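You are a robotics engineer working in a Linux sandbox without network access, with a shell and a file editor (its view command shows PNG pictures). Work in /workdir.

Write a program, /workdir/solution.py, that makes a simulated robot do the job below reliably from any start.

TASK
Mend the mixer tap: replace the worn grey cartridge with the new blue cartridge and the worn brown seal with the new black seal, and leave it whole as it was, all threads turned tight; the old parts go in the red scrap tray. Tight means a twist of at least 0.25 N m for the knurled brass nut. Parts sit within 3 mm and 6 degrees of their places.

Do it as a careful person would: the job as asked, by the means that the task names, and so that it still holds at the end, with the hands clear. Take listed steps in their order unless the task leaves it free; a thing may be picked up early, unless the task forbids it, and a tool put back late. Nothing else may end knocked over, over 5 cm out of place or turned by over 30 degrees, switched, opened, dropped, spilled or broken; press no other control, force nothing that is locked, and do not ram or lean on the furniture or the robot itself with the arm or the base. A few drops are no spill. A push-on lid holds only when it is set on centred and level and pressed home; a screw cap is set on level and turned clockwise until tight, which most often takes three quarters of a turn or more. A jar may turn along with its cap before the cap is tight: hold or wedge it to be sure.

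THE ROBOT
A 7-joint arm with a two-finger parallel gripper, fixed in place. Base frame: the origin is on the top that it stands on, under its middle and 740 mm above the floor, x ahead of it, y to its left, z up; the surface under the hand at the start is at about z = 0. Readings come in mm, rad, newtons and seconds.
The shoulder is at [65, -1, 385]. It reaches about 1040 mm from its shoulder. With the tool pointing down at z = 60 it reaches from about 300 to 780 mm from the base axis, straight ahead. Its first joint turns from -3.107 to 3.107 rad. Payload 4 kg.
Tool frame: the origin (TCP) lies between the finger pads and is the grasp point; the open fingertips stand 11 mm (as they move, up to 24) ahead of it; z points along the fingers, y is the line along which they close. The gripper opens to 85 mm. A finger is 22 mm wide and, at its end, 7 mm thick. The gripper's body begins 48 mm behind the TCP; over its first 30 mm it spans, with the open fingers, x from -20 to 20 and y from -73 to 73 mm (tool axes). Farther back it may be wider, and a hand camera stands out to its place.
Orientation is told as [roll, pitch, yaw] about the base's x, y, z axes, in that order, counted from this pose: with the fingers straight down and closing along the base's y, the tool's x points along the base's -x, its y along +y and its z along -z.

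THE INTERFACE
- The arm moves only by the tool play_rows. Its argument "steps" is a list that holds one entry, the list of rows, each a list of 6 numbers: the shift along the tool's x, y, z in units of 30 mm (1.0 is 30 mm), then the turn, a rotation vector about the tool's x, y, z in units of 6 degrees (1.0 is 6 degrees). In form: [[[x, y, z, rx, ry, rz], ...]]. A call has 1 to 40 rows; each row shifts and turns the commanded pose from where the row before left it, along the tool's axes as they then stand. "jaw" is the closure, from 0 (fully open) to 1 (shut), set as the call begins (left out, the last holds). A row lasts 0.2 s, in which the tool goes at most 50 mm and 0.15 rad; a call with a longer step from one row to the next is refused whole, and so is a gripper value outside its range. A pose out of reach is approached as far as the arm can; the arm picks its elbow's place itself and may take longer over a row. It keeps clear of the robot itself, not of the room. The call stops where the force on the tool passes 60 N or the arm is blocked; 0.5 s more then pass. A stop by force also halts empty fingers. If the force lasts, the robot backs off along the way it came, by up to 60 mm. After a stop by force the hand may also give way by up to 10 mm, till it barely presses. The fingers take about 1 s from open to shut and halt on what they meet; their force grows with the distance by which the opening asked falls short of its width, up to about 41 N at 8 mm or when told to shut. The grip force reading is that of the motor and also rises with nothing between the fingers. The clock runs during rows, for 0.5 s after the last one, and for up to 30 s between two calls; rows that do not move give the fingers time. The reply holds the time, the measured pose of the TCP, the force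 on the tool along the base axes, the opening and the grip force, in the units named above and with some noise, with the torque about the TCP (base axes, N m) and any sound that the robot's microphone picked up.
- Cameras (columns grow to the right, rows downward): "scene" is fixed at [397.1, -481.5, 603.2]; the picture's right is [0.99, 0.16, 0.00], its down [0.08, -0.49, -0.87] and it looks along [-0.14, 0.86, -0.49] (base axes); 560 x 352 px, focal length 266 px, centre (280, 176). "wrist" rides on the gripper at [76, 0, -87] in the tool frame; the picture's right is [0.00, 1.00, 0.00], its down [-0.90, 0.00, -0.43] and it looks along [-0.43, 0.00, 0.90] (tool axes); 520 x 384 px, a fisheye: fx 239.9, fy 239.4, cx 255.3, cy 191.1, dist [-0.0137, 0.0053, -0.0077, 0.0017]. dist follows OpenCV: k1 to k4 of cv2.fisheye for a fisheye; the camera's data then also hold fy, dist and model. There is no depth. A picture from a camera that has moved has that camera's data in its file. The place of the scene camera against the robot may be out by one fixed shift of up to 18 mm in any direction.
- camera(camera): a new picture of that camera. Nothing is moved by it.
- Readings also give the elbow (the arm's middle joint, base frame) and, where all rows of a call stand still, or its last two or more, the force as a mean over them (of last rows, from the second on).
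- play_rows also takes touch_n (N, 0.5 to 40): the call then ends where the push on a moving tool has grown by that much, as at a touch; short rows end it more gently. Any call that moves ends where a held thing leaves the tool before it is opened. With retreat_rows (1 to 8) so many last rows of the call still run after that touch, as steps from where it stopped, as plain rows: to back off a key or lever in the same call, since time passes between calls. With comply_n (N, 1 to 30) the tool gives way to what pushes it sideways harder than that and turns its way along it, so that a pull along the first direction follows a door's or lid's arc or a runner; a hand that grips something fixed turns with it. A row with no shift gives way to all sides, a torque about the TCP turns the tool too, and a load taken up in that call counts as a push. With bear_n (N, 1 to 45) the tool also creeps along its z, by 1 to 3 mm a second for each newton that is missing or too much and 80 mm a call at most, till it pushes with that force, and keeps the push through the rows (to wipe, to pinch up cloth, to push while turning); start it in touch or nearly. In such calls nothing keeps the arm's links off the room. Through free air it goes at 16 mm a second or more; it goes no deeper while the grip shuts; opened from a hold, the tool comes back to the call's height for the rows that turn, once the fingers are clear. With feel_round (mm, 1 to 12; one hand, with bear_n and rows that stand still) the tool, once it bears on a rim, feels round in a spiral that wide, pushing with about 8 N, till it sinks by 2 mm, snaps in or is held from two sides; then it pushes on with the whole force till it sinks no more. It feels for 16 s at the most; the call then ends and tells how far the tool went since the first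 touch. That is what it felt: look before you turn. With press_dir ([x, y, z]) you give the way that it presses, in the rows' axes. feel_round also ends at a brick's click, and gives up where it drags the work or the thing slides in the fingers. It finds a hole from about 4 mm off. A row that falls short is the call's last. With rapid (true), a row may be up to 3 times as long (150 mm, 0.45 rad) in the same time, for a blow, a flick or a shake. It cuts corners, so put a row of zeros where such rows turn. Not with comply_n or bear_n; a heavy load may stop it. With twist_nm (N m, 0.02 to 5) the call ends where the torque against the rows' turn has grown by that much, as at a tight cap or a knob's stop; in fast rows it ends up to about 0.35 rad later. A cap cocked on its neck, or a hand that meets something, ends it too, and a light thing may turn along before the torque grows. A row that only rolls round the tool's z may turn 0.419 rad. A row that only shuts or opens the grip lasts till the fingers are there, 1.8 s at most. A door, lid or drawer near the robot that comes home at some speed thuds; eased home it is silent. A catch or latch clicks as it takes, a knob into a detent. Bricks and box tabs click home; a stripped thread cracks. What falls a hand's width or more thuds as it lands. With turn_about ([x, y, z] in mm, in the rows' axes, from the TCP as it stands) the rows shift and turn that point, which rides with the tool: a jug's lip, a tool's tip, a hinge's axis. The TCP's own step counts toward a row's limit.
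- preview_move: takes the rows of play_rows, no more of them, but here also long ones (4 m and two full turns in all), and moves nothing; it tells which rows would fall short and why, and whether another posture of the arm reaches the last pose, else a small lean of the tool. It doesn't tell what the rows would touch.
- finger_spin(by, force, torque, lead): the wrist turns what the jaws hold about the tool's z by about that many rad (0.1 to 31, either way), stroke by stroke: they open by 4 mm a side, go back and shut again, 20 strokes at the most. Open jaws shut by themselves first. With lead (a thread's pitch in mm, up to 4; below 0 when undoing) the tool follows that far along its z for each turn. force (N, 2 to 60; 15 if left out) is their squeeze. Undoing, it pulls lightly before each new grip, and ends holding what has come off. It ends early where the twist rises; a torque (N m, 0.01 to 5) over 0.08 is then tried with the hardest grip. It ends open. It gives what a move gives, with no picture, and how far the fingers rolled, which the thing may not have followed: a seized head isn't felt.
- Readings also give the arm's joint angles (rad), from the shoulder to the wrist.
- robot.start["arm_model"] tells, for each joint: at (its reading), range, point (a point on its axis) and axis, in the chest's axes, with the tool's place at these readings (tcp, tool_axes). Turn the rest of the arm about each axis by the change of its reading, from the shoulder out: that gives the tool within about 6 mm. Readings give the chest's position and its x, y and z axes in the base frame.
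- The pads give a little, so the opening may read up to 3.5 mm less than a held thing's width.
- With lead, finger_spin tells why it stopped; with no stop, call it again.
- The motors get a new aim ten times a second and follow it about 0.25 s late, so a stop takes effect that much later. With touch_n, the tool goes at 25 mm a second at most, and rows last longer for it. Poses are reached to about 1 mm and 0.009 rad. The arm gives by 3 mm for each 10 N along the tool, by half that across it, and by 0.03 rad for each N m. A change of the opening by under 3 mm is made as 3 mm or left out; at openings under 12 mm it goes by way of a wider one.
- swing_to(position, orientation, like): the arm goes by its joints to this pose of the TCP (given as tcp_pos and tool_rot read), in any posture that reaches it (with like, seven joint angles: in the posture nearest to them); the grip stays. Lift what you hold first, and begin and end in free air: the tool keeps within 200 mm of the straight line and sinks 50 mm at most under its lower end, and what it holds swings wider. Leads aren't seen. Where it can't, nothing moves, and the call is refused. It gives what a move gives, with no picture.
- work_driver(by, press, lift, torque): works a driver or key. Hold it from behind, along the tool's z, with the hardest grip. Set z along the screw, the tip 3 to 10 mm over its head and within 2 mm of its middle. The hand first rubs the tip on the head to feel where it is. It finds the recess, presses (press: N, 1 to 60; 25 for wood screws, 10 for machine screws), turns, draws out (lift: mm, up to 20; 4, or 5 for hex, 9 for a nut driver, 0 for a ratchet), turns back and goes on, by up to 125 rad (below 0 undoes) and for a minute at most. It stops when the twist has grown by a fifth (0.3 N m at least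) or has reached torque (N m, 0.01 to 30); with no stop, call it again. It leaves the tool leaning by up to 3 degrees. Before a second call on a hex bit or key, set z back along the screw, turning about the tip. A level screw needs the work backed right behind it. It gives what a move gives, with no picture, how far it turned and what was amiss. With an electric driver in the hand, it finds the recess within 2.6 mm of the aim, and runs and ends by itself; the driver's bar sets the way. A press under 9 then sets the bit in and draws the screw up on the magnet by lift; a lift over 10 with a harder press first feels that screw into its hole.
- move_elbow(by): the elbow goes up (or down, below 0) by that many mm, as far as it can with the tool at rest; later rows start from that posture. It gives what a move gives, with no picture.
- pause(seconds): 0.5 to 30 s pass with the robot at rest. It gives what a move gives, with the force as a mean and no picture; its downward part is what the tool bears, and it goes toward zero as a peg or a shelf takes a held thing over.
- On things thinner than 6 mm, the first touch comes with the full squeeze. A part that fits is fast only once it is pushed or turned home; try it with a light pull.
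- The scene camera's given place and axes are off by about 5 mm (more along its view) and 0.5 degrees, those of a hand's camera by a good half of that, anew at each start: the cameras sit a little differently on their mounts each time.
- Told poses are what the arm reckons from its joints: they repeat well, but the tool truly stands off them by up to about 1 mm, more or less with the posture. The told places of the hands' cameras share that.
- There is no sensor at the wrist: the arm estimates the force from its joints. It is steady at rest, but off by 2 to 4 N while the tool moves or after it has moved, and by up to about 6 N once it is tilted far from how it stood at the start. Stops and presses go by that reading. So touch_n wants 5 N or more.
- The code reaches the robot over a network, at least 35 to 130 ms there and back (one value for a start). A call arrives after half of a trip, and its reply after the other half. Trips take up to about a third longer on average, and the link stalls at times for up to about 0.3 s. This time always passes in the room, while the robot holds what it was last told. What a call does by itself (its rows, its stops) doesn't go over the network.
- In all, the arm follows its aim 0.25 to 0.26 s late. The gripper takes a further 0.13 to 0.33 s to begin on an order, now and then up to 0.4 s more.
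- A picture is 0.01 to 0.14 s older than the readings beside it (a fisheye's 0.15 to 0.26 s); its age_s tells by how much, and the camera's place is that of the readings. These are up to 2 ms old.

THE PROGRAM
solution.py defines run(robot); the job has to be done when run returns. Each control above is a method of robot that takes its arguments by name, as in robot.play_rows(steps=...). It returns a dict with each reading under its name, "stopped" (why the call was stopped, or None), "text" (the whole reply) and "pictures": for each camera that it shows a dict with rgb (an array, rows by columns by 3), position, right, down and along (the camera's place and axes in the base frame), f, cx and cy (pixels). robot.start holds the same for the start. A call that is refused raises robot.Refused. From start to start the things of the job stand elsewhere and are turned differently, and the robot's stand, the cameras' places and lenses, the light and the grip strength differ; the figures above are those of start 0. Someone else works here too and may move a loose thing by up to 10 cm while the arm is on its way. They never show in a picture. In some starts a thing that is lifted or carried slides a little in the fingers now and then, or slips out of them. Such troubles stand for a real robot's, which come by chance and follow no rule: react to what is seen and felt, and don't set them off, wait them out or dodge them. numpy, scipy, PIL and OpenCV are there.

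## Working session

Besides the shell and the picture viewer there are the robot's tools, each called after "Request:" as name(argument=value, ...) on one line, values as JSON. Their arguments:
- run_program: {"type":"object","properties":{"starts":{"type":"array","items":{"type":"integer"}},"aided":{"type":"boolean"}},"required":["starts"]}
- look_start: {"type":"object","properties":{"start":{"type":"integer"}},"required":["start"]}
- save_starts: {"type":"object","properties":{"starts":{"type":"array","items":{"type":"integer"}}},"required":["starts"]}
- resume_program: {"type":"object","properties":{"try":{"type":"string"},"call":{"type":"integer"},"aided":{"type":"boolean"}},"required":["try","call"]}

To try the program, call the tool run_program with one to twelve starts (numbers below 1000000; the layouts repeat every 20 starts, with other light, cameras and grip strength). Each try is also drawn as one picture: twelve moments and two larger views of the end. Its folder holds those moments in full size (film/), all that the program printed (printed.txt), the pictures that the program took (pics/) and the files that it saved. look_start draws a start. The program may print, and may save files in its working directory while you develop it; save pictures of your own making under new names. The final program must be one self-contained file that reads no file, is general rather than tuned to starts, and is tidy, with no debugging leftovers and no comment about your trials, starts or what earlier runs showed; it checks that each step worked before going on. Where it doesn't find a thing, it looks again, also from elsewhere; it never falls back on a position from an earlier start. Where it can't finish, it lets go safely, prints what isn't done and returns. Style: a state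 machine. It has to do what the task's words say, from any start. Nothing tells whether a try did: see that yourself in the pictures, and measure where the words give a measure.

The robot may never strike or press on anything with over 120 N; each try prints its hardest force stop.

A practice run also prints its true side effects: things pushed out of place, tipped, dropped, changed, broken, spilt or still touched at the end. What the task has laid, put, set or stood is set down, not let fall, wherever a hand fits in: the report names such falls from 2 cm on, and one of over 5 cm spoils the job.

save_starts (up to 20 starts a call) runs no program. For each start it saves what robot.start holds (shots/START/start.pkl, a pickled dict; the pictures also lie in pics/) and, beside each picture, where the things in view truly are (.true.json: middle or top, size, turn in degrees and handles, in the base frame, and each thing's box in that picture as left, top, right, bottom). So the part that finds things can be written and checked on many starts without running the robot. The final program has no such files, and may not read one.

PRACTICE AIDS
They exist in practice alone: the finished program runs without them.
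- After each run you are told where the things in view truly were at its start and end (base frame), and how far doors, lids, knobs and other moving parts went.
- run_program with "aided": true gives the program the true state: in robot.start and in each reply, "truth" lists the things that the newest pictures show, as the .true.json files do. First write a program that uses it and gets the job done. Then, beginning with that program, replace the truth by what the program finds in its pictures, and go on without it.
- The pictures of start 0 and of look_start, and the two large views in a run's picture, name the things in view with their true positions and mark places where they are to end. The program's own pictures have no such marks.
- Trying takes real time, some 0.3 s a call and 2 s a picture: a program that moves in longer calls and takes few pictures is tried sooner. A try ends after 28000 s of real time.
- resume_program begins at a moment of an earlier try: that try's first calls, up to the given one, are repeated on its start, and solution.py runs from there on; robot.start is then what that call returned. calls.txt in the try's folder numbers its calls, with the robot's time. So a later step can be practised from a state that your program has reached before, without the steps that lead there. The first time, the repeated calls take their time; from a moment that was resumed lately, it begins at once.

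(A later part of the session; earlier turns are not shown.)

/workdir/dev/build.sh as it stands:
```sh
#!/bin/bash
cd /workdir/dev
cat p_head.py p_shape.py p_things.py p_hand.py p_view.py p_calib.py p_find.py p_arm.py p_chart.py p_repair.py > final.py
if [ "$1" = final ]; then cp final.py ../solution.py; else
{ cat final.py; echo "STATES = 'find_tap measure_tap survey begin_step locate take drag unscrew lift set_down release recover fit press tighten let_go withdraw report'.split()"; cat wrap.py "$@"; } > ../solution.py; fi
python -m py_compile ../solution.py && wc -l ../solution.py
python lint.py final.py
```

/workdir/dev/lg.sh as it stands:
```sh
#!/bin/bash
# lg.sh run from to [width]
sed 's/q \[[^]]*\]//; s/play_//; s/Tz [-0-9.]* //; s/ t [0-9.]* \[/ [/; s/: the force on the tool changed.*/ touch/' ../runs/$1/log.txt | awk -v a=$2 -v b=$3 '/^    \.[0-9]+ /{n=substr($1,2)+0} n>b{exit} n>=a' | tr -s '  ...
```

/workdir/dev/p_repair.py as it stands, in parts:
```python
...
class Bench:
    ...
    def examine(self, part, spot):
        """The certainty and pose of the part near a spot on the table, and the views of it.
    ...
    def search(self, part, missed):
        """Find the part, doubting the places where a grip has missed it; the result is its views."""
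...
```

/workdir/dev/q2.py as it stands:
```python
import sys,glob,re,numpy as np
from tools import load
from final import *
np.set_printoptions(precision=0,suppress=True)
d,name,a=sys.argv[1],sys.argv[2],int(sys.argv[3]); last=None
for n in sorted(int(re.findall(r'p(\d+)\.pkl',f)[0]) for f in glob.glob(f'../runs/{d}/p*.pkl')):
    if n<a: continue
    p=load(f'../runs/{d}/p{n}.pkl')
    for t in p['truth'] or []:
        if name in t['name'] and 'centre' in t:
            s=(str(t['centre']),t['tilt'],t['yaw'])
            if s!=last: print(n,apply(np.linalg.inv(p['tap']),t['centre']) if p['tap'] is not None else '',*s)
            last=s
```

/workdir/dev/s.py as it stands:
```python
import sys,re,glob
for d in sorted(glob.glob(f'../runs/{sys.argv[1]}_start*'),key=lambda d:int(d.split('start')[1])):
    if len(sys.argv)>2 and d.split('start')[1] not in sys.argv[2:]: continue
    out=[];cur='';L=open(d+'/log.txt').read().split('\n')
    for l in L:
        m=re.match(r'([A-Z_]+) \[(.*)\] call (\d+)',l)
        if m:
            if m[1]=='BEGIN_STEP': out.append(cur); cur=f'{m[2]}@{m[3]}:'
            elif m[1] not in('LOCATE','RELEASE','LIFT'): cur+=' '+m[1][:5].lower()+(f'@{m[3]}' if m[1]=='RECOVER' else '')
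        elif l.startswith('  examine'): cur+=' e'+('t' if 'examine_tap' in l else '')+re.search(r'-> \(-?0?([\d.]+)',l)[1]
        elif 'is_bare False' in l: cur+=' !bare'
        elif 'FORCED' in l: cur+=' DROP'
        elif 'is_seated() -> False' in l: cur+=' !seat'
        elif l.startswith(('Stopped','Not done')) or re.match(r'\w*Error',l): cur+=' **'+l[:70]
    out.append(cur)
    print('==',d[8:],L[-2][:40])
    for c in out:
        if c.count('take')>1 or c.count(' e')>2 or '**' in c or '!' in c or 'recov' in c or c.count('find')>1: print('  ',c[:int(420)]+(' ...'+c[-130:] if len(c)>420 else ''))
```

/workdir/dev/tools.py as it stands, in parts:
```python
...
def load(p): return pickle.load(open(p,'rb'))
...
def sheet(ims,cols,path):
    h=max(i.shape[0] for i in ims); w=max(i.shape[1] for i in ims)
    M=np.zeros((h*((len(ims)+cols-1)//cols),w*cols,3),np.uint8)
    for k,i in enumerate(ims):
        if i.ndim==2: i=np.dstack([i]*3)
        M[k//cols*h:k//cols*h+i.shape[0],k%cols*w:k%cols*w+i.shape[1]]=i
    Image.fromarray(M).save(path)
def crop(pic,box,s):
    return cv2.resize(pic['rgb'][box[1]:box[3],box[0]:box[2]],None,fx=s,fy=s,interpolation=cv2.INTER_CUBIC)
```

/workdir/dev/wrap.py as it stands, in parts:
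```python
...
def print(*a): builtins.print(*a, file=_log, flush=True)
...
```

Request:
run_program(starts=[446,447,448,449,452,455,458,528], aided=true)

```text
start 446: the program ran to its end; ended at 799 s after 562 calls; force stops 0; side effects: none; picture: runs/099_start446/film.png
truly, at the start (base frame, mm): new blue cartridge middle [426.0, 22.0, 40.0], turned -30.0 degrees; new black seal middle [376.0, 51.0, 8.0], turned -30.0 degrees; chrome shroud middle [540.0, 164.0, 87.0], turned -4.0 degrees; mixer handle middle [538.0, 132.0, 119.0], turned -4.0 degrees; red scrap tray top [728.0, 131.0, 4.0], turned -4.0 degrees; spares tray middle [400.0, 37.0, 8.0], turned -30.0 degrees
truly, at the end (base frame, mm): chrome shroud middle [539.0, 163.0, 87.0], turned -4.0 degrees; mixer handle middle [538.0, 132.0, 119.0], turned -3.0 degrees; worn grey cartridge middle [688.0, 122.0, 40.0], turned -6.0 degrees; worn brown seal middle [719.0, 148.0, 20.0], turned -93.0 degrees; red scrap tray top [729.0, 131.0, 4.0], turned -4.0 degrees; red scrap tray middle [729.0, 131.0, 8.0], turned -4.0 degrees; spares tray middle [400.0, 37.0, 8.0], turned -30.0 degrees
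SKIPPED new seal
left 0

start 447: the program ran to its end; ended at 795 s after 551 calls; force stops 0; side effects: none; picture: runs/099_start447/film.png
truly, at the start (base frame, mm): new blue cartridge middle [318.0, 236.0, 40.0], turned -13.0 degrees; new black seal middle [262.0, 249.0, 8.0], turned -13.0 degrees; chrome shroud middle [514.0, 246.0, 87.0], turned -4.0 degrees; mixer handle middle [512.0, 215.0, 119.0], turned -4.0 degrees; red scrap tray top [702.0, 214.0, 4.0], turned -4.0 degrees; tap leaflet middle [451.0, 499.0, 133.0], turned 15.0 degrees; basin mixer box middle [42.0, 538.0, 30.0], turned -1.0 degrees; spares tray middle [289.0, 243.0, 8.0], turned -13.0 degrees
truly, at the end (base frame, mm): chrome shroud middle [514.0, 247.0, 87.0], turned -4.0 degrees; mixer handle middle [512.0, 215.0, 119.0], turned -3.0 degrees; worn grey cartridge middle [722.0, 204.0, 40.0], turned -5.0 degrees; worn brown seal middle [683.0, 230.0, 8.0], turned -4.0 degrees; red scrap tray top [703.0, 214.0, 4.0], turned -4.0 degrees; red scrap tray middle [703.0, 214.0, 8.0], turned -4.0 degrees
SKIPPED new seal
left 0

start 448: the program ran to its end; ended at 840 s after 561 calls; force stops 0; side effects: none; picture: runs/099_start448/film.png
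truly, at the start (base frame, mm): new blue cartridge middle [302.0, 243.0, 40.0], turned 9.0 degrees; new black seal middle [245.0, 234.0, 8.0], turned 9.0 degrees; chrome shroud middle [352.0, 434.0, 87.0], turned 39.0 degrees; mixer handle middle [372.0, 410.0, 119.0], turned 39.0 degrees; red scrap tray top [512.0, 539.0, 4.0], turned 39.0 degrees; tap leaflet middle [109.0, 607.0, 133.0], turned 32.0 degrees; basin mixer box middle [-192.0, 327.0, 30.0], turned 42.0 degrees
truly, at the end (base frame, mm): chrome shroud middle [353.0, 434.0, 87.0], turned 39.0 degrees; mixer handle middle [372.0, 410.0, 119.0], turned 39.0 degrees; worn grey cartridge middle [536.0, 543.0, 40.0], turned -81.0 degrees; worn brown seal middle [489.0, 536.0, 8.0], turned 39.0 degrees; red scrap tray top [513.0, 540.0, 4.0], turned 39.0 degrees; red scrap tray middle [513.0, 540.0, 8.0], turned 39.0 degrees
SKIPPED nut
left 0

start 449: the program ran to its end; ended at 814 s after 564 calls; force stops 0; side effects: none; picture: runs/099_start449/film.png
truly, at the start (base frame, mm): new blue cartridge middle [132.0, 354.0, 40.0], turned 9.0 degrees; new black seal middle [75.0, 345.0, 8.0], turned 9.0 degrees; chrome shroud middle [204.0, 538.0, 87.0], turned 42.0 degrees; mixer handle middle [226.0, 515.0, 119.0], turned 42.0 degrees; red scrap tray top [358.0, 651.0, 4.0], turned 42.0 degrees; spares tray middle [102.0, 349.0, 8.0], turned 9.0 degrees; tap leaflet middle [69.0, 727.0, 133.0], turned 56.0 degrees
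truly, at the end (base frame, mm): chrome shroud middle [205.0, 538.0, 87.0], turned 48.0 degrees; mixer handle middle [226.0, 515.0, 119.0], turned 43.0 degrees; worn grey cartridge middle [343.0, 610.0, 40.0], turned 42.0 degrees; worn brown seal middle [335.0, 649.0, 8.0], turned 37.0 degrees; red scrap tray top [359.0, 652.0, 4.0], turned 43.0 degrees; red scrap tray middle [359.0, 652.0, 8.0], turned 43.0 degrees; tap leaflet middle [69.0, 727.0, 133.0], turned 56.0 degrees
SKIPPED nut
left 0

start 452: the program ran to its end; ended at 793 s after 542 calls; force stops 0; side effects: none; picture: runs/099_start452/film.png
truly, at the start (base frame, mm): new blue cartridge middle [302.0, 248.0, 40.0], turned 27.0 degrees; new black seal middle [250.0, 222.0, 8.0], turned 27.0 degrees; chrome shroud middle [486.0, 328.0, 87.0], turned 5.0 degrees; mixer handle middle [489.0, 297.0, 119.0], turned 5.0 degrees; red scrap tray top [677.0, 326.0, 4.0], turned 5.0 degrees
truly, at the end (base frame, mm): chrome shroud middle [487.0, 328.0, 87.0], turned 5.0 degrees; mixer handle middle [489.0, 297.0, 119.0], turned 6.0 degrees; worn grey cartridge middle [695.0, 315.0, 40.0], turned 13.0 degrees; worn brown seal middle [653.0, 333.0, 8.0], turned 0.0 degrees; red scrap tray top [678.0, 326.0, 4.0], turned 5.0 degrees; red scrap tray middle [678.0, 326.0, 8.0], turned 5.0 degrees
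SKIPPED new seal
left 0

start 455: the program ran to its end; ended at 843 s after 566 calls; force stops 0; side effects: none; picture: runs/099_start455/film.png
truly, at the start (base frame, mm): new blue cartridge middle [170.0, -235.0, 40.0], turned -69.0 degrees; new black seal middle [150.0, -181.0, 8.0], turned -69.0 degrees; chrome shroud middle [401.0, -294.0, 87.0], turned -51.0 degrees; mixer handle middle [376.0, -313.0, 119.0], turned -51.0 degrees; red scrap tray top [504.0, -454.0, 4.0], turned -51.0 degrees; spares tray middle [160.0, -207.0, 8.0], turned -69.0 degrees; red scrap tray middle [504.0, -454.0, 8.0], turned -51.0 degrees; tap leaflet middle [509.0, -138.0, 133.0], turned -55.0 degrees
truly, at the end (base frame, mm): chrome shroud middle [401.0, -293.0, 87.0], turned -43.0 degrees; mixer handle middle [376.0, -313.0, 119.0], turned -51.0 degrees; worn grey cartridge middle [535.0, -468.0, 40.0], turned -52.0 degrees; worn brown seal middle [504.0, -432.0, 8.0], turned -52.0 degrees; red scrap tray top [505.0, -455.0, 4.0], turned -51.0 degrees; red scrap tray middle [505.0, -455.0, 8.0], turned -51.0 degrees; tap leaflet middle [509.0, -138.0, 133.0], turned -55.0 degrees
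SKIPPED pressure ring
left 0

start 458: the program ran to its end; ended at 872 s after 571 calls; force stops 0; side effects: none; picture: runs/099_start458/film.png
truly, at the start (base frame, mm): new blue cartridge middle [352.0, 211.0, 40.0], turned 39.0 degrees; new black seal middle [307.0, 174.0, 8.0], turned 39.0 degrees; chrome shroud middle [526.0, 240.0, 87.0], turned 0.0 degrees; mixer handle middle [526.0, 209.0, 119.0], turned 0.0 degrees; red scrap tray top [716.0, 221.0, 4.0], turned 0.0 degrees; tap leaflet middle [436.0, 518.0, 133.0], turned -7.0 degrees; spares tray middle [329.0, 192.0, 8.0], turned 39.0 degrees
truly, at the end (base frame, mm): chrome shroud middle [526.0, 239.0, 87.0], turned 0.0 degrees; mixer handle middle [526.0, 209.0, 119.0], turned 0.0 degrees; worn grey cartridge middle [726.0, 210.0, 40.0], turned -1.0 degrees; worn brown seal middle [686.0, 197.0, 8.0], turned -3.0 degrees; red scrap tray top [718.0, 221.0, 4.0], turned 0.0 degrees; red scrap tray middle [718.0, 221.0, 8.0], turned 0.0 degrees
SKIPPED new seal
left 0

start 528: the program ran to its end; ended at 974 s after 645 calls; force stops 0; side effects: none; picture: runs/099_start528/film.png
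truly, at the start (base frame, mm): new blue cartridge middle [302.0, 243.0, 40.0], turned 9.0 degrees; new black seal middle [245.0, 234.0, 8.0], turned 9.0 degrees; chrome shroud middle [352.0, 434.0, 87.0], turned 39.0 degrees; mixer handle middle [372.0, 410.0, 119.0], turned 39.0 degrees; red scrap tray top [512.0, 539.0, 4.0], turned 39.0 degrees; spares tray middle [272.0, 238.0, 8.0], turned 9.0 degrees; red scrap tray middle [512.0, 539.0, 8.0], turned 39.0 degrees
truly, at the end (base frame, mm): chrome shroud middle [352.0, 435.0, 87.0], turned 39.0 degrees; mixer handle middle [372.0, 410.0, 119.0], turned 40.0 degrees; worn grey cartridge middle [535.0, 544.0, 40.0], turned -81.0 degrees; worn brown seal middle [489.0, 540.0, 8.0], turned 38.0 degrees; red scrap tray top [512.0, 540.0, 4.0], turned 39.0 degrees; red scrap tray middle [512.0, 540.0, 8.0], turned 39.0 degrees
SKIPPED nut
left 0
```

```bash
cd /workdir/dev; python s.py 099; grep -h "no longer\|slipped\|SKIPPED" ../runs/099_*/log.txt; python q2.py 099_start446 "worn brown seal" 180 | head; ./lg.sh 099_start446 186 206 160
```

```text
== 099_start446 The tap is mended.
   new seal@303: !seat et.03 e.61 take fit press
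== 099_start447 The tap is mended.
   new seal@289: !seat et.04 e.60 take fit press
== 099_start448 The tap is mended.
   nut@368: !seat et.03 e.66 take fit tight press
== 099_start449 The tap is mended.
   nut@377: !seat et.03 e.41 take fit tight press
== 099_start452 The tap is mended.
   new seal@292: !seat et.03 e.63 take fit press
== 099_start455 The tap is mended.
   new seal@264: e.61 take set_d e.62 take fit press
   pressure ring@347: !seat et.09 e.60 take fit press
== 099_start458 The tap is mended.
   new seal@295: !seat et.04 e.54 take fit press
== 099_start528 The tap is mended.
   nut@364: !seat et.03 e.65 take fit tight press
   handle@505: e.00 e.32 take set_d recov@532 e.47 take set_d e.27 take set_d e.58 take fit press
SKIPPED new seal
The new seal is no longer seen in its place.
SKIPPED new seal
The new seal is no longer seen in its place.
SKIPPED nut
The nut is no longer seen in its place.
SKIPPED nut
The nut is no longer seen in its place.
SKIPPED new seal
The new seal is no longer seen in its place.
SKIPPED pressure ring
The pressure ring is no longer seen in its place.
SKIPPED new seal
The new seal is no longer seen in its place.
SKIPPED nut
The nut is no longer seen in its place.
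The handle has slipped out of the fingers.
181 [ 1.  1. 87.] [540.0, 164.0, 87.0] 0 -4.0
202 [169.  40.  67.] [711.0, 192.0, 67.0] 19 -5.0
210 [180.  -3.  20.] [719.0, 148.0, 20.0] 90 -93.0
 .186 9 [ -0.7 -0.4 169.8] L0.0 F [-0.8, -0.5, 0.3] w 85.1 
 .187 1 [ -0.4 -0.9 169.5] L0.1 F [-0.9, -0.6, 0.4] w 85.1 
 T [ 0.5 0.9 87. ] tilt 0 yaw -4.0 [83.0, 91.0]
 is_seated() -> True p188 0.1s
 truth - mine [0.6 0.8 1.2] tilt 0 yaw -4.0 -4
TAKE [worn seal] call 188 t 281.3
 choose_grip() -> Grip<[ 0. 0. 107.1] tilt 180 yaw -90> w33+22.0 up[0. 0. 1.] p188 0.1s
 .189 1 {'jaw': 0.35} [ -0.4 -0.9 169.4] L0.1 F [-0.7, -0.5, 0.4] w 55.1 
 .190 2 [ -0.4 -0.3 146. ] L0.1 F [-1.4, -0.5, 0.0] w 55.1 
 .191 1 [ -0.3 -0.4 147.1] L0.1 F [-1.7, -1.4, -1.5] w 55.1 
 .192 9 {'touch_n': 12} [ -0.2 -0.6 107.6] L0.1 F [-0.3, 0.4, -0.5] w 55.1 
 .193 1 {'jaw': 1.0} [ 0.3 -0.4 108. ] L0.0 F [0.8, -0.1, -0.9] w 32.9 
LIFT [worn seal] call 193 t 288.2
 .194 6 [ 2. 0.4 135.1] L0.2 F [-2.5, -1.2, -2.2] w 32.9 
 .195 1 {'jaw': 0.51} [ 1.6 0.1 134.5] L0.1 F [-0.5, -0.5, 0.1] w 41.4 
 .196 1 [ -0.2 -0.8 118. ] L0.1 F [-0.1, -0.6, 0.8] w 41.4 
 .197 1 [ 0.5 -0. 117. ] L0.1 F [-0.8, -0.5, -0.4] w 41.4 
 .198 1 {'jaw': 0.87} [ 1.9 -0.1 117.1] L0.3 F [0.6, 0.3, -0.9] w 33.7 
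 .199 4 [ 0.6 0.2 148. ] L0.2 F [-1.7, -0.2, -2.0] w 16.6 
SET_DOWN [worn seal] call 199 t 295.8
 .200 14 [168.9 38.3 76.4] L0.0 F [-1.9, -0.7, -1.8] w 16.6 
 .201 1 [169.4 38.7 77.1] L0.2 F [-0.4, -1.4, -1.4] w 16.6 
 T [169.3 40.1 67. ] tilt 19 yaw -5.0 [57.0, 77.0]
 follow(scrap tray) -> 1.26 p202 0.1s
 is_bare True 0.00 open 1.00 p202
 .203 6 [169.5 -7.2 41.4] L0.3 F [-1.1, 1.7, 0.3] w 16.6 
 .204 12 {'touch_n': 7} [170.2 -6.5 27.7] L0.1 F [-0.2, -0.2, 0.7] w 16.6 stopped in row 10 touch
RELEASE [worn seal] call 204 t 304.6
 .205 1 {'jaw': 0.45} [169.8 -6.9 27.7] L0.1 F [-0.1, -1.5, -1.1] w 47.7 
 .206 3 [169.3 -6.9 53.5] L0.1 F [-1.0, -1.0, -1.4] w 47.7 
LOCATE [worn seal] call 206 t 307.2
```

```bash
cd /workdir/dev; ./build.sh final; cp final.py final_100.py; grep -n "open(\|pickle\|truth\|import \|#" ../solution.py | cut -c1-150 | head -90
```

```text
2020 ../solution.py
unused globals set()
unused attrs set()
long lines []
7:import copy
8:import math
9:from contextlib import suppress
10:from dataclasses import dataclass, replace
11:from functools import cache, cached_property
12:from itertools import islice, product
13:from operator import itemgetter
15:import cv2
16:import numpy as np
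17:from scipy.ndimage import maximum_filter1d
18:from scipy.optimize import least_squares
19:from scipy.spatial.transform import Rotation
25:# ---------------------------------------------------------------- geometry
112:# ---------------------------------------------------------------- shapes
214:# ---------------------------------------------------------------- the things of the job
221:    symmetry: float = 0.0     # the least turn about its axis after which it is the same; 0 if round
222:    seat: float = 0.0         # the height of its foot in the tap
223:    top: float = 0.0          # and that of its top
224:    waist: float = 0.0        # the height over its foot at which it is gripped
225:    width: float = 0.0        # its diameter there
226:    spare_hold: tuple = None  # another place to grip it, as in holds
228:    lost_at: np.ndarray = None  # where to begin the search for it while its pose is not known
301:PLATE = np.array([69.55, 59.68, 6.0])                            # the corner of the tap's plate
302:SCREWS = grid([-56, 56], [-46, 46], [6])                         # their heads, on the plate
303:DOTS = np.array([[-3.45, -8.64, 25.8], [3.45, -8.64, 25.8]])     # red and blue, on the handle
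305:SPOUT = grid([0], [-45, -60, -75, -90], [58])                    # where a part can sit on it
306:NECK_TOP, STEM_TOP = 107.0, 125.0                                # of the cartridge in the tap
353:# ---------------------------------------------------------------- the hand
355:DOWN = np.diag([-1.0, 1.0, -1.0])      # the tool's axes with the fingers straight down, at yaw 0
356:CAMERA = np.array([76.0, 0.0, -87.0])  # in the tool's frame
384:# ---------------------------------------------------------------- pictures
386:# log(red / green) and log(blue / green) under a light that makes the tap's plate white
562:# ---------------------------------------------------------------- the camera's mount
625:# ---------------------------------------------------------------- finding things
627:SLIDING = (2, 2, 0, 0, 0, 0.1)      # the leeway of a thing that lies on a known top
763:# ---------------------------------------------------------------- the arm
767:WRIST = 309.5               # how far the wrist lies behind the TCP
768:REACH = (252.0, 722.0)      # the wrist's least and greatest distance from the shoulder
769:BODY = 200.0                # how near the hand's camera may come to the base's axis
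770:HIGH = 340.0                # a height at which the hand clears everything
771:ROW = np.repeat([30.0, math.radians(6)], 3)     # the units of a row's six numbers
998:# ---------------------------------------------------------------- room to move
1051:BITE = 9.0              # how far the fingertips reach past the middle of a grip
1052:PLAY = 14.0             # by how much the fingers open beyond a part's width, where there is room
1053:SQUARE = 0.06           # the greatest slant of a part in the fingers at which it is fitted
1059:    point: np.ndarray   # in the part's frame
1061:    up: np.ndarray      # the direction in the part's frame that is to point up when it is set down
1115:    if part.soft:       # it may be oval, so more play is better
1185:# ---------------------------------------------------------------- the workplace
1187:SURE = 0.2      # a likeness at which a search ends at once
1188:LIKELY = 0.12   # the least at which a thing counts as found
1189:FAINT = 0.08    # the least at which a thing counts as being where it was
1190:LOOSE = 46.0    # a height that clears a part which someone has moved
1202:        self.yaw = 0.0              # the hand's yaw for work on the tap: the camera over the spout
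1203:        self.load = np.zeros((0, 3))    # the points of what the hand holds, in the tool's frame
1247:    # ------------------------------------------------------------ moving
1311:    # ------------------------------------------------------------ looking
1475:# ---------------------------------------------------------------- the job
1478:THREAD = 6.0            # the nut's travel on its thread
1480:TIGHT = 0.35            # N m, with a margin over the 0.25 asked for
1481:SQUASH = 11.0           # by how much a seal is squeezed; it still passes the stem then
1482:PUSH = 15.0             # N; a push grows in such steps, so that it does not overshoot
1483:TRIES = 15              # grips for one step
1499:        self.amiss = None           # a fitted part that is no longer seen in its place
1500:        self.placed = set()         # the parts that were set down, or pressed home, where they belong
1501:        self.yaws = {}              # the hand's yaw as it set each part down
1503:        self.missed = []            # the places where a grip has not found the part
1504:        self.in_vain = []           # and the tool's poses at those grips
1541:    # ------------------------------------------------------------ getting ready
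1632:    # ------------------------------------------------------------ one step
1899:    # ------------------------------------------------------------ putting together
1996:    # ------------------------------------------------------------ the end
```

Request:
run_program(starts=[532,533,534,535,536,537,538,539,540,541,542,543])

```text
start 532: the program ran to its end; ended at 764 s after 519 calls; force stops 0; side effects: none; picture: runs/100_start532/film.png
truly, at the start (base frame, mm): new blue cartridge middle [302.0, 248.0, 40.0], turned 27.0 degrees; new black seal middle [250.0, 222.0, 8.0], turned 27.0 degrees; chrome shroud middle [486.0, 328.0, 87.0], turned 5.0 degrees; mixer handle middle [489.0, 297.0, 119.0], turned 5.0 degrees; red scrap tray top [677.0, 326.0, 4.0], turned 5.0 degrees; tap leaflet middle [390.0, 524.0, 133.0], turned -5.0 degrees; spares tray middle [275.0, 235.0, 8.0], turned 27.0 degrees
truly, at the end (base frame, mm): chrome shroud middle [486.0, 327.0, 87.0], turned 6.0 degrees; mixer handle middle [489.0, 297.0, 119.0], turned 5.0 degrees; worn grey cartridge middle [699.0, 321.0, 40.0], turned 4.0 degrees; worn brown seal middle [656.0, 339.0, 8.0], turned 4.0 degrees; red scrap tray top [678.0, 326.0, 4.0], turned 5.0 degrees; red scrap tray middle [678.0, 326.0, 8.0], turned 5.0 degrees
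The handle is set aside.
The shroud is set aside.
The nut is set aside.
The pressure ring is set aside.
The worn seal has slipped out of the fingers.
The worn seal is in the scrap tray.
The worn cartridge is in the scrap tray.
The new cartridge is fitted.
The new seal is fitted.
The pressure ring is fitted.
The nut is fitted.
The shroud is fitted.
The handle is fitted.
The worn seal is in the scrap tray.
The worn cartridge is in the scrap tray.
The tap is mended.

start 533: the program ran to its end; ended at 796 s after 554 calls; force stops 0; side effects: none; picture: runs/100_start533/film.png
truly, at the start (base frame, mm): new blue cartridge middle [406.0, 114.0, 40.0], turned -20.0 degrees; new black seal middle [351.0, 134.0, 8.0], turned -20.0 degrees; chrome shroud middle [502.0, 279.0, 87.0], turned 1.0 degrees; mixer handle middle [502.0, 248.0, 119.0], turned 1.0 degrees; red scrap tray top [692.0, 264.0, 4.0], turned 1.0 degrees; tap leaflet middle [429.0, 523.0, 133.0], turned -8.0 degrees; spares tray middle [378.0, 124.0, 8.0], turned -20.0 degrees
truly, at the end (base frame, mm): chrome shroud middle [502.0, 279.0, 87.0], turned 1.0 degrees; mixer handle middle [502.0, 248.0, 119.0], turned 1.0 degrees; worn grey cartridge middle [663.0, 257.0, 40.0], turned 1.0 degrees; worn brown seal middle [711.0, 256.0, 8.0], turned 2.0 degrees; red scrap tray top [693.0, 264.0, 4.0], turned 1.0 degrees; red scrap tray middle [693.0, 264.0, 8.0], turned 1.0 degrees; tap leaflet middle [429.0, 523.0, 133.0], turned -8.0 degrees
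The handle is set aside.
The shroud is set aside.
The nut is set aside.
The pressure ring is set aside.
The worn seal is in the scrap tray.
The worn cartridge is in the scrap tray.
The new cartridge is fitted.
The new seal is fitted.
The pressure ring is fitted.
The nut is fitted.
The shroud is fitted.
The handle is fitted.
The worn seal is in the scrap tray.
The worn cartridge is in the scrap tray.
The tap is mended.

start 534: the program ran to its end; ended at 807 s after 520 calls; force stops 0; side effects: none; picture: runs/100_start534/film.png
truly, at the start (base frame, mm): new blue cartridge middle [264.0, 291.0, 40.0], turned -9.0 degrees; new black seal middle [206.0, 300.0, 8.0], turned -9.0 degrees; chrome shroud middle [438.0, 278.0, 87.0], turned 6.0 degrees; mixer handle middle [441.0, 246.0, 119.0], turned 6.0 degrees; red scrap tray top [629.0, 278.0, 4.0], turned 6.0 degrees; red scrap tray middle [629.0, 278.0, 8.0], turned 6.0 degrees
truly, at the end (base frame, mm): chrome shroud middle [437.0, 277.0, 87.0], turned 6.0 degrees; mixer handle middle [441.0, 246.0, 119.0], turned 6.0 degrees; worn grey cartridge middle [651.0, 267.0, 40.0], turned 5.0 degrees; worn brown seal middle [608.0, 291.0, 8.0], turned 6.0 degrees; red scrap tray top [630.0, 279.0, 4.0], turned 6.0 degrees; red scrap tray middle [630.0, 279.0, 8.0], turned 6.0 degrees; tap leaflet middle [526.0, 555.0, 133.0], turned 3.0 degrees
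The handle is set aside.
The shroud is set aside.
The nut is set aside.
The pressure ring is set aside.
The worn seal is in the scrap tray.
The worn cartridge is in the scrap tray.
The new cartridge is fitted.
The new seal is fitted.
The pressure ring is fitted.
The nut is fitted.
The shroud is fitted.
The handle is fitted.
The worn seal is in the scrap tray.
The worn cartridge is in the scrap tray.
The tap is mended.

start 535: the program ran to its end; ended at 771 s after 540 calls; force stops 0; side effects: none; picture: runs/100_start535/film.png
truly, at the start (base frame, mm): new blue cartridge middle [170.0, -235.0, 40.0], turned -69.0 degrees; new black seal middle [150.0, -181.0, 8.0], turned -69.0 degrees; chrome shroud middle [401.0, -294.0, 87.0], turned -51.0 degrees; mixer handle middle [376.0, -313.0, 119.0], turned -51.0 degrees; red scrap tray top [504.0, -454.0, 4.0], turned -51.0 degrees; spares tray middle [160.0, -207.0, 8.0], turned -69.0 degrees
truly, at the end (base frame, mm): chrome shroud middle [401.0, -293.0, 87.0], turned -52.0 degrees; mixer handle middle [376.0, -313.0, 119.0], turned -50.0 degrees; worn grey cartridge middle [507.0, -477.0, 40.0], turned -53.0 degrees; worn brown seal middle [501.0, -430.0, 8.0], turned -51.0 degrees; red scrap tray top [505.0, -455.0, 4.0], turned -51.0 degrees; red scrap tray middle [505.0, -455.0, 8.0], turned -51.0 degrees; tap leaflet middle [509.0, -138.0, 133.0], turned -55.0 degrees
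The handle is set aside.
The shroud is set aside.
The nut is set aside.
The pressure ring is set aside.
The worn seal is in the scrap tray.
The worn cartridge is in the scrap tray.
The new cartridge is fitted.
The new seal is fitted.
The pressure ring is fitted.
The nut is fitted.
The shroud is fitted.
The handle is fitted.
The worn seal is in the scrap tray.
The worn cartridge is in the scrap tray.
The tap is mended.

start 536: the program ran to its end; ended at 754 s after 512 calls; force stops 0; side effects: none; picture: runs/100_start536/film.png
truly, at the start (base frame, mm): new blue cartridge middle [401.0, -51.0, 40.0], turned -28.0 degrees; new black seal middle [350.0, -23.0, 8.0], turned -28.0 degrees; chrome shroud middle [562.0, -149.0, 87.0], turned -39.0 degrees; mixer handle middle [543.0, -173.0, 119.0], turned -39.0 degrees; red scrap tray top [698.0, -283.0, 4.0], turned -39.0 degrees; tap leaflet middle [784.0, -34.0, 133.0], turned -22.0 degrees; spares tray middle [375.0, -37.0, 8.0], turned -28.0 degrees
truly, at the end (base frame, mm): chrome shroud middle [563.0, -149.0, 87.0], turned -39.0 degrees; mixer handle middle [543.0, -173.0, 119.0], turned -38.0 degrees; worn grey cartridge middle [708.0, -306.0, 40.0], turned -39.0 degrees; worn brown seal middle [690.0, -259.0, 8.0], turned -38.0 degrees; red scrap tray top [700.0, -283.0, 4.0], turned -38.0 degrees; red scrap tray middle [700.0, -283.0, 8.0], turned -38.0 degrees; tap leaflet middle [784.0, -34.0, 133.0], turned -22.0 degrees
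The handle is set aside.
The shroud is set aside.
The nut is set aside.
The pressure ring is set aside.
The worn seal is in the scrap tray.
The worn cartridge is in the scrap tray.
The new cartridge is fitted.
The new seal is fitted.
The pressure ring is fitted.
The nut is fitted.
The shroud is fitted.
The handle is fitted.
The worn seal is in the scrap tray.
The worn cartridge is in the scrap tray.
The tap is mended.

start 537: the program ran to its end; ended at 761 s after 515 calls; force stops 0; side effects: none; picture: runs/100_start537/film.png
truly, at the start (base frame, mm): new blue cartridge middle [303.0, 183.0, 40.0], turned 2.0 degrees; new black seal middle [246.0, 181.0, 8.0], turned 2.0 degrees; chrome shroud middle [491.0, 217.0, 87.0], turned -4.0 degrees; mixer handle middle [489.0, 185.0, 119.0], turned -4.0 degrees; red scrap tray top [679.0, 184.0, 4.0], turned -4.0 degrees; red scrap tray middle [679.0, 184.0, 8.0], turned -4.0 degrees; spares tray middle [274.0, 182.0, 8.0], turned 2.0 degrees
truly, at the end (base frame, mm): chrome shroud middle [491.0, 217.0, 87.0], turned -3.0 degrees; mixer handle middle [489.0, 185.0, 118.0], turned -4.0 degrees; worn grey cartridge middle [698.0, 171.0, 40.0], turned -4.0 degrees; worn brown seal middle [659.0, 198.0, 8.0], turned 4.0 degrees; red scrap tray top [680.0, 184.0, 4.0], turned -4.0 degrees; red scrap tray middle [680.0, 184.0, 8.0], turned -4.0 degrees
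The handle is set aside.
The shroud is set aside.
The nut is set aside.
The pressure ring is set aside.
The worn seal is in the scrap tray.
The worn cartridge is in the scrap tray.
The new cartridge is fitted.
The new seal is fitted.
The pressure ring is fitted.
The nut is fitted.
The shroud is fitted.
The handle is fitted.
The worn seal is in the scrap tray.
The worn cartridge is in the scrap tray.
The tap is mended.

start 538: the program ran to its end; ended at 785 s after 520 calls; force stops 0; side effects: none; picture: runs/100_start538/film.png
truly, at the start (base frame, mm): new blue cartridge middle [352.0, 211.0, 40.0], turned 39.0 degrees; new black seal middle [307.0, 174.0, 8.0], turned 39.0 degrees; chrome shroud middle [526.0, 240.0, 87.0], turned 0.0 degrees; mixer handle middle [526.0, 209.0, 119.0], turned 0.0 degrees; red scrap tray top [716.0, 221.0, 4.0], turned 0.0 degrees
truly, at the end (base frame, mm): chrome shroud middle [527.0, 240.0, 87.0], turned 0.0 degrees; mixer handle middle [526.0, 209.0, 119.0], turned 0.0 degrees; worn grey cartridge middle [735.0, 208.0, 40.0], turned -1.0 degrees; worn brown seal middle [695.0, 232.0, 8.0], turned 5.0 degrees; red scrap tray top [716.0, 220.0, 4.0], turned 0.0 degrees; red scrap tray middle [716.0, 220.0, 8.0], turned 0.0 degrees
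The handle is set aside.
The shroud is set aside.
The nut is set aside.
The pressure ring is set aside.
The worn seal is in the scrap tray.
The worn cartridge is in the scrap tray.
The new cartridge is fitted.
The new seal is fitted.
The pressure ring is fitted.
The nut is fitted.
The shroud is fitted.
The handle is fitted.
The worn seal is in the scrap tray.
The worn cartridge is in the scrap tray.
The tap is mended.

start 539: the program ran to its end; ended at 821 s after 532 calls; force stops 0; side effects: none; picture: runs/100_start539/film.png
truly, at the start (base frame, mm): new blue cartridge middle [371.0, 67.0, 40.0], turned 1.0 degrees; new black seal middle [313.0, 66.0, 8.0], turned 1.0 degrees; chrome shroud middle [549.0, 80.0, 87.0], turned -7.0 degrees; mixer handle middle [545.0, 49.0, 119.0], turned -7.0 degrees; red scrap tray top [735.0, 37.0, 4.0], turned -7.0 degrees; tap leaflet middle [599.0, 319.0, 133.0], turned -7.0 degrees; basin mixer box middle [95.0, 398.0, 30.0], turned -4.0 degrees; spares tray middle [341.0, 67.0, 8.0], turned 1.0 degrees
truly, at the end (base frame, mm): chrome shroud middle [550.0, 80.0, 87.0], turned -7.0 degrees; mixer handle middle [546.0, 49.0, 119.0], turned -7.0 degrees; worn grey cartridge middle [757.0, 51.0, 40.0], turned -8.0 degrees; worn brown seal middle [708.0, 46.0, 8.0], turned -8.0 degrees; red scrap tray top [736.0, 37.0, 4.0], turned -7.0 degrees; red scrap tray middle [736.0, 37.0, 8.0], turned -7.0 degrees; tap leaflet middle [599.0, 319.0, 133.0], turned -7.0 degrees
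The handle is set aside.
The shroud is set aside.
The nut is set aside.
The pressure ring is set aside.
The worn seal is in the scrap tray.
The worn cartridge is in the scrap tray.
The new cartridge is fitted.
The new seal is fitted.
The pressure ring is fitted.
The nut is fitted.
The shroud is fitted.
The handle is fitted.
The worn seal is in the scrap tray.
The worn cartridge is in the scrap tray.
The tap is mended.

start 540: the program ran to its end; ended at 782 s after 535 calls; force stops 0; side effects: none; picture: runs/100_start540/film.png
truly, at the start (base frame, mm): new blue cartridge middle [293.0, 247.0, 40.0], turned 29.0 degrees; new black seal middle [242.0, 219.0, 8.0], turned 29.0 degrees; chrome shroud middle [327.0, 449.0, 87.0], turned 41.0 degrees; mixer handle middle [348.0, 425.0, 119.0], turned 41.0 degrees; red scrap tray top [485.0, 557.0, 4.0], turned 41.0 degrees; tap leaflet middle [233.0, 643.0, 133.0], turned 26.0 degrees; spares tray middle [266.0, 232.0, 8.0], turned 29.0 degrees; basin mixer box middle [-214.0, 327.0, 30.0], turned 44.0 degrees
truly, at the end (base frame, mm): chrome shroud middle [327.0, 448.0, 87.0], turned 42.0 degrees; mixer handle middle [348.0, 425.0, 119.0], turned 41.0 degrees; worn grey cartridge middle [508.0, 562.0, 40.0], turned 39.0 degrees; worn brown seal middle [464.0, 563.0, 20.0], turned -56.0 degrees; red scrap tray top [486.0, 559.0, 4.0], turned 41.0 degrees; red scrap tray middle [486.0, 559.0, 8.0], turned 41.0 degrees; tap leaflet middle [233.0, 643.0, 133.0], turned 26.0 degrees
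The handle is set aside.
The shroud is set aside.
The nut is set aside.
The pressure ring is set aside.
The worn seal is in the scrap tray.
The worn cartridge is in the scrap tray.
The new cartridge is fitted.
The new seal is fitted.
The pressure ring is fitted.
The nut is fitted.
The shroud is fitted.
The handle is fitted.
The worn seal is in the scrap tray.
The worn cartridge is in the scrap tray.
The tap is mended.

start 541: the program ran to its end; ended at 811 s after 538 calls; force stops 0; side effects: none; picture: runs/100_start541/film.png
truly, at the start (base frame, mm): new blue cartridge middle [362.0, 241.0, 40.0], turned -6.0 degrees; new black seal middle [304.0, 247.0, 8.0], turned -6.0 degrees; chrome shroud middle [502.0, 285.0, 87.0], turned 2.0 degrees; mixer handle middle [503.0, 254.0, 119.0], turned 2.0 degrees; red scrap tray top [693.0, 271.0, 4.0], turned 2.0 degrees; tap leaflet middle [395.0, 521.0, 133.0], turned -15.0 degrees; spares tray middle [332.0, 244.0, 8.0], turned -6.0 degrees
truly, at the end (base frame, mm): chrome shroud middle [503.0, 285.0, 87.0], turned 6.0 degrees; mixer handle middle [503.0, 254.0, 119.0], turned 1.0 degrees; worn grey cartridge middle [710.0, 264.0, 40.0], turned 0.0 degrees; worn brown seal middle [667.0, 284.0, 8.0], turned 0.0 degrees; red scrap tray top [694.0, 272.0, 4.0], turned 2.0 degrees; red scrap tray middle [694.0, 272.0, 8.0], turned 2.0 degrees
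The handle is set aside.
The shroud is set aside.
The nut is set aside.
The pressure ring is set aside.
The worn seal is in the scrap tray.
The worn cartridge is in the scrap tray.
The new cartridge is fitted.
The new seal is fitted.
The pressure ring is fitted.
The nut is fitted.
The shroud is fitted.
The handle has slipped out of the fingers.
The handle is fitted.
The worn seal is in the scrap tray.
The worn cartridge is in the scrap tray.
The tap is mended.

start 542: the program ran to its end; ended at 832 s after 518 calls; force stops 0; side effects: none; picture: runs/100_start542/film.png
truly, at the start (base frame, mm): new blue cartridge middle [382.0, -116.0, 40.0], turned -40.0 degrees; new black seal middle [337.0, -79.0, 8.0], turned -40.0 degrees; chrome shroud middle [571.0, -110.0, 87.0], turned -39.0 degrees; mixer handle middle [551.0, -135.0, 119.0], turned -39.0 degrees; red scrap tray top [706.0, -246.0, 4.0], turned -39.0 degrees
truly, at the end (base frame, mm): chrome shroud middle [571.0, -111.0, 87.0], turned -39.0 degrees; mixer handle middle [551.0, -134.0, 119.0], turned -40.0 degrees; worn grey cartridge middle [716.0, -264.0, 40.0], turned -40.0 degrees; worn brown seal middle [699.0, -222.0, 8.0], turned -41.0 degrees; red scrap tray top [706.0, -246.0, 4.0], turned -39.0 degrees; red scrap tray middle [706.0, -246.0, 8.0], turned -39.0 degrees; tap leaflet middle [661.0, 61.0, 133.0], turned -47.0 degrees
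The handle is set aside.
The shroud is set aside.
The nut is set aside.
The pressure ring is set aside.
The worn seal is in the scrap tray.
The worn cartridge is in the scrap tray.
The new cartridge is fitted.
The new seal is fitted.
The pressure ring is fitted.
The nut is fitted.
The shroud is fitted.
The handle is fitted.
The worn seal is in the scrap tray.
The worn cartridge is in the scrap tray.
The tap is mended.

start 543: the program ran to its end; ended at 800 s after 517 calls; force stops 0; side effects: none; picture: runs/100_start543/film.png
truly, at the start (base frame, mm): new blue cartridge middle [314.0, 263.0, 40.0], turned -15.0 degrees; new black seal middle [258.0, 278.0, 8.0], turned -15.0 degrees; chrome shroud middle [487.0, 213.0, 87.0], turned -7.0 degrees; mixer handle middle [483.0, 181.0, 119.0], turned -7.0 degrees; red scrap tray top [673.0, 171.0, 4.0], turned -7.0 degrees; basin mixer box middle [30.0, 528.0, 30.0], turned -4.0 degrees; spares tray middle [285.0, 271.0, 8.0], turned -15.0 degrees; tap leaflet middle [513.0, 449.0, 133.0], turned 0.0 degrees
truly, at the end (base frame, mm): chrome shroud middle [487.0, 212.0, 87.0], turned -7.0 degrees; mixer handle middle [483.0, 182.0, 119.0], turned -6.0 degrees; worn grey cartridge middle [692.0, 159.0, 40.0], turned -8.0 degrees; worn brown seal middle [654.0, 187.0, 8.0], turned -7.0 degrees; red scrap tray top [673.0, 171.0, 4.0], turned -7.0 degrees; red scrap tray middle [673.0, 171.0, 8.0], turned -7.0 degrees; tap leaflet middle [513.0, 449.0, 133.0], turned 0.0 degrees
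The handle is set aside.
The shroud is set aside.
The nut is set aside.
The pressure ring is set aside.
The worn seal is in the scrap tray.
The worn cartridge is in the scrap tray.
The new cartridge is fitted.
The new seal is fitted.
The pressure ring is fitted.
The nut is fitted.
The shroud is fitted.
The handle is fitted.
The worn seal is in the scrap tray.
The worn cartridge is in the scrap tray.
The tap is mended.
```

```bash
cd /workdir/dev; python - <<'E'
import glob,re
for d in sorted(glob.glob('../runs/0[789][0-9]_start*')):
    try: L=open(d+'/log.txt').read().split('\n')
    except: continue
    for i,l in enumerate(L):
        if l.startswith('LIFT [worn seal]'):
            seg=L[i:i+45]
            j=next((k for k,x in enumerate(seg) if x.startswith('SET_DOWN')),None)
            if j is None: print(d[8:],'no set_down'); break
            g=[x for x in seg[:j] if "'jaw': 0.87" in x]
            pos=g and re.search(r'\[([^\]]*)\] L',g[0])[1]
            w=re.search(r' w ([\d.]+)',seg[j-1])[1]
            T=[re.search(r'tilt (\d+)',x)[1] for x in seg[j:j+6] if x.strip().startswith('T ')]
            e=next((re.search(r'tilt (\d+)',x) for x in seg if 'examine(worn' in x),None)
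            print(d[8:],pos,'w',w,'Ttilt',T,'end',e and e[1],'SLIP' if any('slipped' in x for x in seg) else '','DROP' if any('FORCED' in x for x in seg) else '')
            break
E
```

```text
072_start420  -0.1  -0.7 118.8 w 16.8 Ttilt [] end 0  
072_start421   0.4   0.9 117.2 w 16.8 Ttilt [] end 0  
072_start422   0.4  -0.6 116.7 w 16.4 Ttilt [] end 0  
072_start423   0.2   0.  117.9 w 16.3 Ttilt [] end 0  
072_start424   0.2  -0.  117.2 w 16.8 Ttilt [] end 0  
072_start425   1.2   0.2 116.9 w 17.7 Ttilt [] end 0  
072_start426  -0.1  -0.3 117.8 w 16.8 Ttilt [] end 0  
072_start427  -0.7  -0.3 117.8 w 16.8 Ttilt [] end 0  
072_start428   0.3  -0.1 118.2 w 16.8 Ttilt [] end 0  
072_start429  -1.9   0.1 117.5 w 20.0 Ttilt [] end 0  
073_start430   0.1   0.2 117.7 w 16.4 Ttilt [] end 0  
073_start431  -2.    0.1 117.7 w 16.0 Ttilt [] end 0  
073_start432   1.1  -0.2 117.8 w 16.9 Ttilt [] end 0  
073_start433   0.3  -0.2 118.3 w 16.8 Ttilt [] end 0  
073_start434   0.1  -0.3 118.  w 16.4 Ttilt [] end 0  Traceback (most recent call last):
  File "<stdin>", line 12, in <module>
TypeError: 'NoneType' object is not subscriptable
```

```bash
cd /workdir/dev; cat > z7.py <<'E'
import glob,re,sys
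for d in sorted(glob.glob(f'../runs/{sys.argv[1]}_start*')):
    try: L=open(d+'/log.txt').read().split('\n')
    except: continue
    for i,l in enumerate(L):
        if l.startswith('LIFT [worn seal]'):
            seg=L[i:i+45]
            j=next((k for k,x in enumerate(seg) if x.startswith(('SET_DOWN','RECOVER'))),None)
            if j is None: print(d[8:],'no set_down'); break
            g=[x for x in seg[:j] if "'jaw': 0.8" in x]
            pos=g and re.search(r'\[([^\]]*)\] L',g[0])[1]
            w=re.search(r' w ([\d.]+)',seg[j-1])
            T=[re.search(r'tilt (\d+)',x)[1] for x in seg[j:j+6] if x.strip().startswith('T ')]
            e=next((re.search(r'tilt (\d+)',x) for x in seg if 'examine(worn' in x),None)
            print(d[8:].replace('_start',' '),' '.join(pos.split()) if pos else '','w',w and w[1],*T,'end',e and e[1],'SLIP' if any('slipped' in x for x in seg) else '','DROP' if any('FORCED' in x for x in seg) else '',end=' | ')
            break
E
python z7.py '0[789][0-9]'
```

```text
072 420 -0.1 -0.7 118.8 w 16.8 end 0   | 072 421 0.4 0.9 117.2 w 16.8 end 0   | 072 422 0.4 -0.6 116.7 w 16.4 end 0   | 072 423 0.2 0. 117.9 w 16.3 end 0   | 072 424 0.2 -0. 117.2 w 16.8 end 0   | 072 425 1.2 0.2 116.9 w 17.7 end 0   | 072 426 -0.1 -0.3 117.8 w 16.8 end 0   | 072 427 -0.7 -0.3 117.8 w 16.8 end 0   | 072 428 0.3 -0.1 118.2 w 16.8 end 0   | 072 429 -1.9 0.1 117.5 w 20.0 end 0   | 073 430 0.1 0.2 117.7 w 16.4 end 0   | 073 431 -2. 0.1 117.7 w 16.0 end 0   | 073 432 1.1 -0.2 117.8 w 16.9 end 0   | 073 433 0.3 -0.2 118.3 w 16.8 end 0   | 073 434 0.1 -0.3 118. w 16.4 end 0   | 073 435 0.9 0.7 117.8 w 10.4 end 37 SLIP  | 073 436 -2.3 -0.3 117.7 w 17.6 end 0   | 073 437 1.7 0. 117.8 w 17.6 end 0   | 073 438 0.3 -0.6 117.1 w 17.2 end 90   | 073 439 -2. 0.2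 117.8 w 17.6 end 0   | 073 441 0.5 -0.3 117.4 w 16.8 end 0   | 073 444 -0.5 -0.3 117.1 w 16.5 end 0   | 074 422 0.5 -0.5 118. w 16.4 13 end 0   | 074 428 0.6 0.2 118.2 w 16.8 3 end 0   | 074 431 0.6 0.2 118.2 w 16.8 14 end 0   | 074 435 -0.5 -0.6 118.4 w 15.9 3 end 0   | 075 424 -0.1 0.1 117. w 16.8 0 end 0   | 075 428 0.1 -0.6 118.1 w 16.8 6 end None   | 075 431 0.8 -0.1 118.2 w 16.4 12 end 0   | 087 503 1.4 0.2 118.2 w 16.8 end 0   | 087 510 -2.4 -0.8 117.9 w 16.4 end 0   | 087 511 0.1 -0.8 118.1 w 16.8 end 0   | 087 512 0.7 -0.3 117.3 w 17.3 end 1   | 087 513 -0.1 0.2 117.7 w 16.3 end 0   | 087 514 -0.5 -0. 117.2 w 16.8 end 0   | 087 515 0.1 0.3 117.3 w 16.3 end 3   | 087 516 -0.1 -0.4 117.8 w 16.8 end 0   | 087 517 0.4 0.4 117.4 w 17.1 end 0   | 087 518 0.4 0.2 117.5 w 17.1 end 0   | 087 519 2. 0.4 118.7 w 16.4 end 0   | 093 446 -0.4 -0.7 118. w 16.6 0 end 0   | 093 447 0.2 -0. 117.7 w 16.1 end 20 SLIP DROP | 093 448 0.3 0.3 117.5 w 16.8 1 end 0   | 093 452 -0.1 -0.4 118.1 w 16.3 5 end 0 SLIP DROP | 093 455 -0. 0.2 117.5 w 16.8 11 end 0   | 093 458 -0. 0.1 118. w 16.8 end None SLIP  | 093 464 -0.5 -0.3 116.9 w 16.5 2 end 89 SLIP DROP | 098 520 -1.5 0.3 117.2 w 16.7 end 0   | 098 521 2.1 0.4 118.1 w 17.2 end 0   | 098 522 0.1 -0.1 117.6 w 16.8 end 0   | 098 523 0.1 0.5 117.3 w 16.8 end 0   | 098 524 -0.2 -0.3 116.7 w 16.0 end 0   | 098 525 0.8 -0.2 118.2 w 16.7 end 89   | 098 526 -0.2 0. 117.9 w 16.5 end 0   | 098 527 -1. -0.9 117.3 w 17.9 end 0   | 098 528 -0.1 -0.3 116.7 w 16.3 end 0   | 098 529 0. 0.3 116.8 w 16.8 end 0   | 098 530 -1.9 -0.2 117.1 w 16.8 end 0   | 098 531 0.1 -0.7 117.5 w 16.7 end 0   | 099 446 1.9 -0.1 117.1 w 16.6 19 end 90   | 099 447 -0. -0.3 117.8 w 16.1 1 end 0   | 099 448 0.1 0.1 117.8 w 16.8 1 end 0   | 099 449 -0.2 -0.2 117.8 w 16.8 3 end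 0   | 099 452 0.1 -0.4 117.2 w 16.3 0 end 0   | 099 455 -1.2 -0.4 117.3 w 16.3 1 end 0   | 099 458 0. -0.4 117.5 w 17.2 20 end 0   | 099 528 -0.5 -0.4 117.6 w 16.3 0 end 0   | 
```

```bash
cd /workdir/dev; python - <<'E'
from tools import *
import glob,re
ims=[]
for d in ['099_start446','099_start447','099_start448','099_start449','098_start525','098_start524']:
    L=open(f'../runs/{d}/log.txt').read().split('\n')
    i=next(i for i,l in enumerate(L) if l.startswith('SET_DOWN [worn seal]'))
    n=next(re.search(r' p(\d+)',x)[1] for x in L[i:] if 'is_bare' in x)
    p=load(f'../runs/{d}/p{n}.pkl'); ims.append(crop(p,(195,190,315,310),3.4))
sheet(ims,3,'/tmp/seal_hand.png')
E
```

```text
(no output)
```

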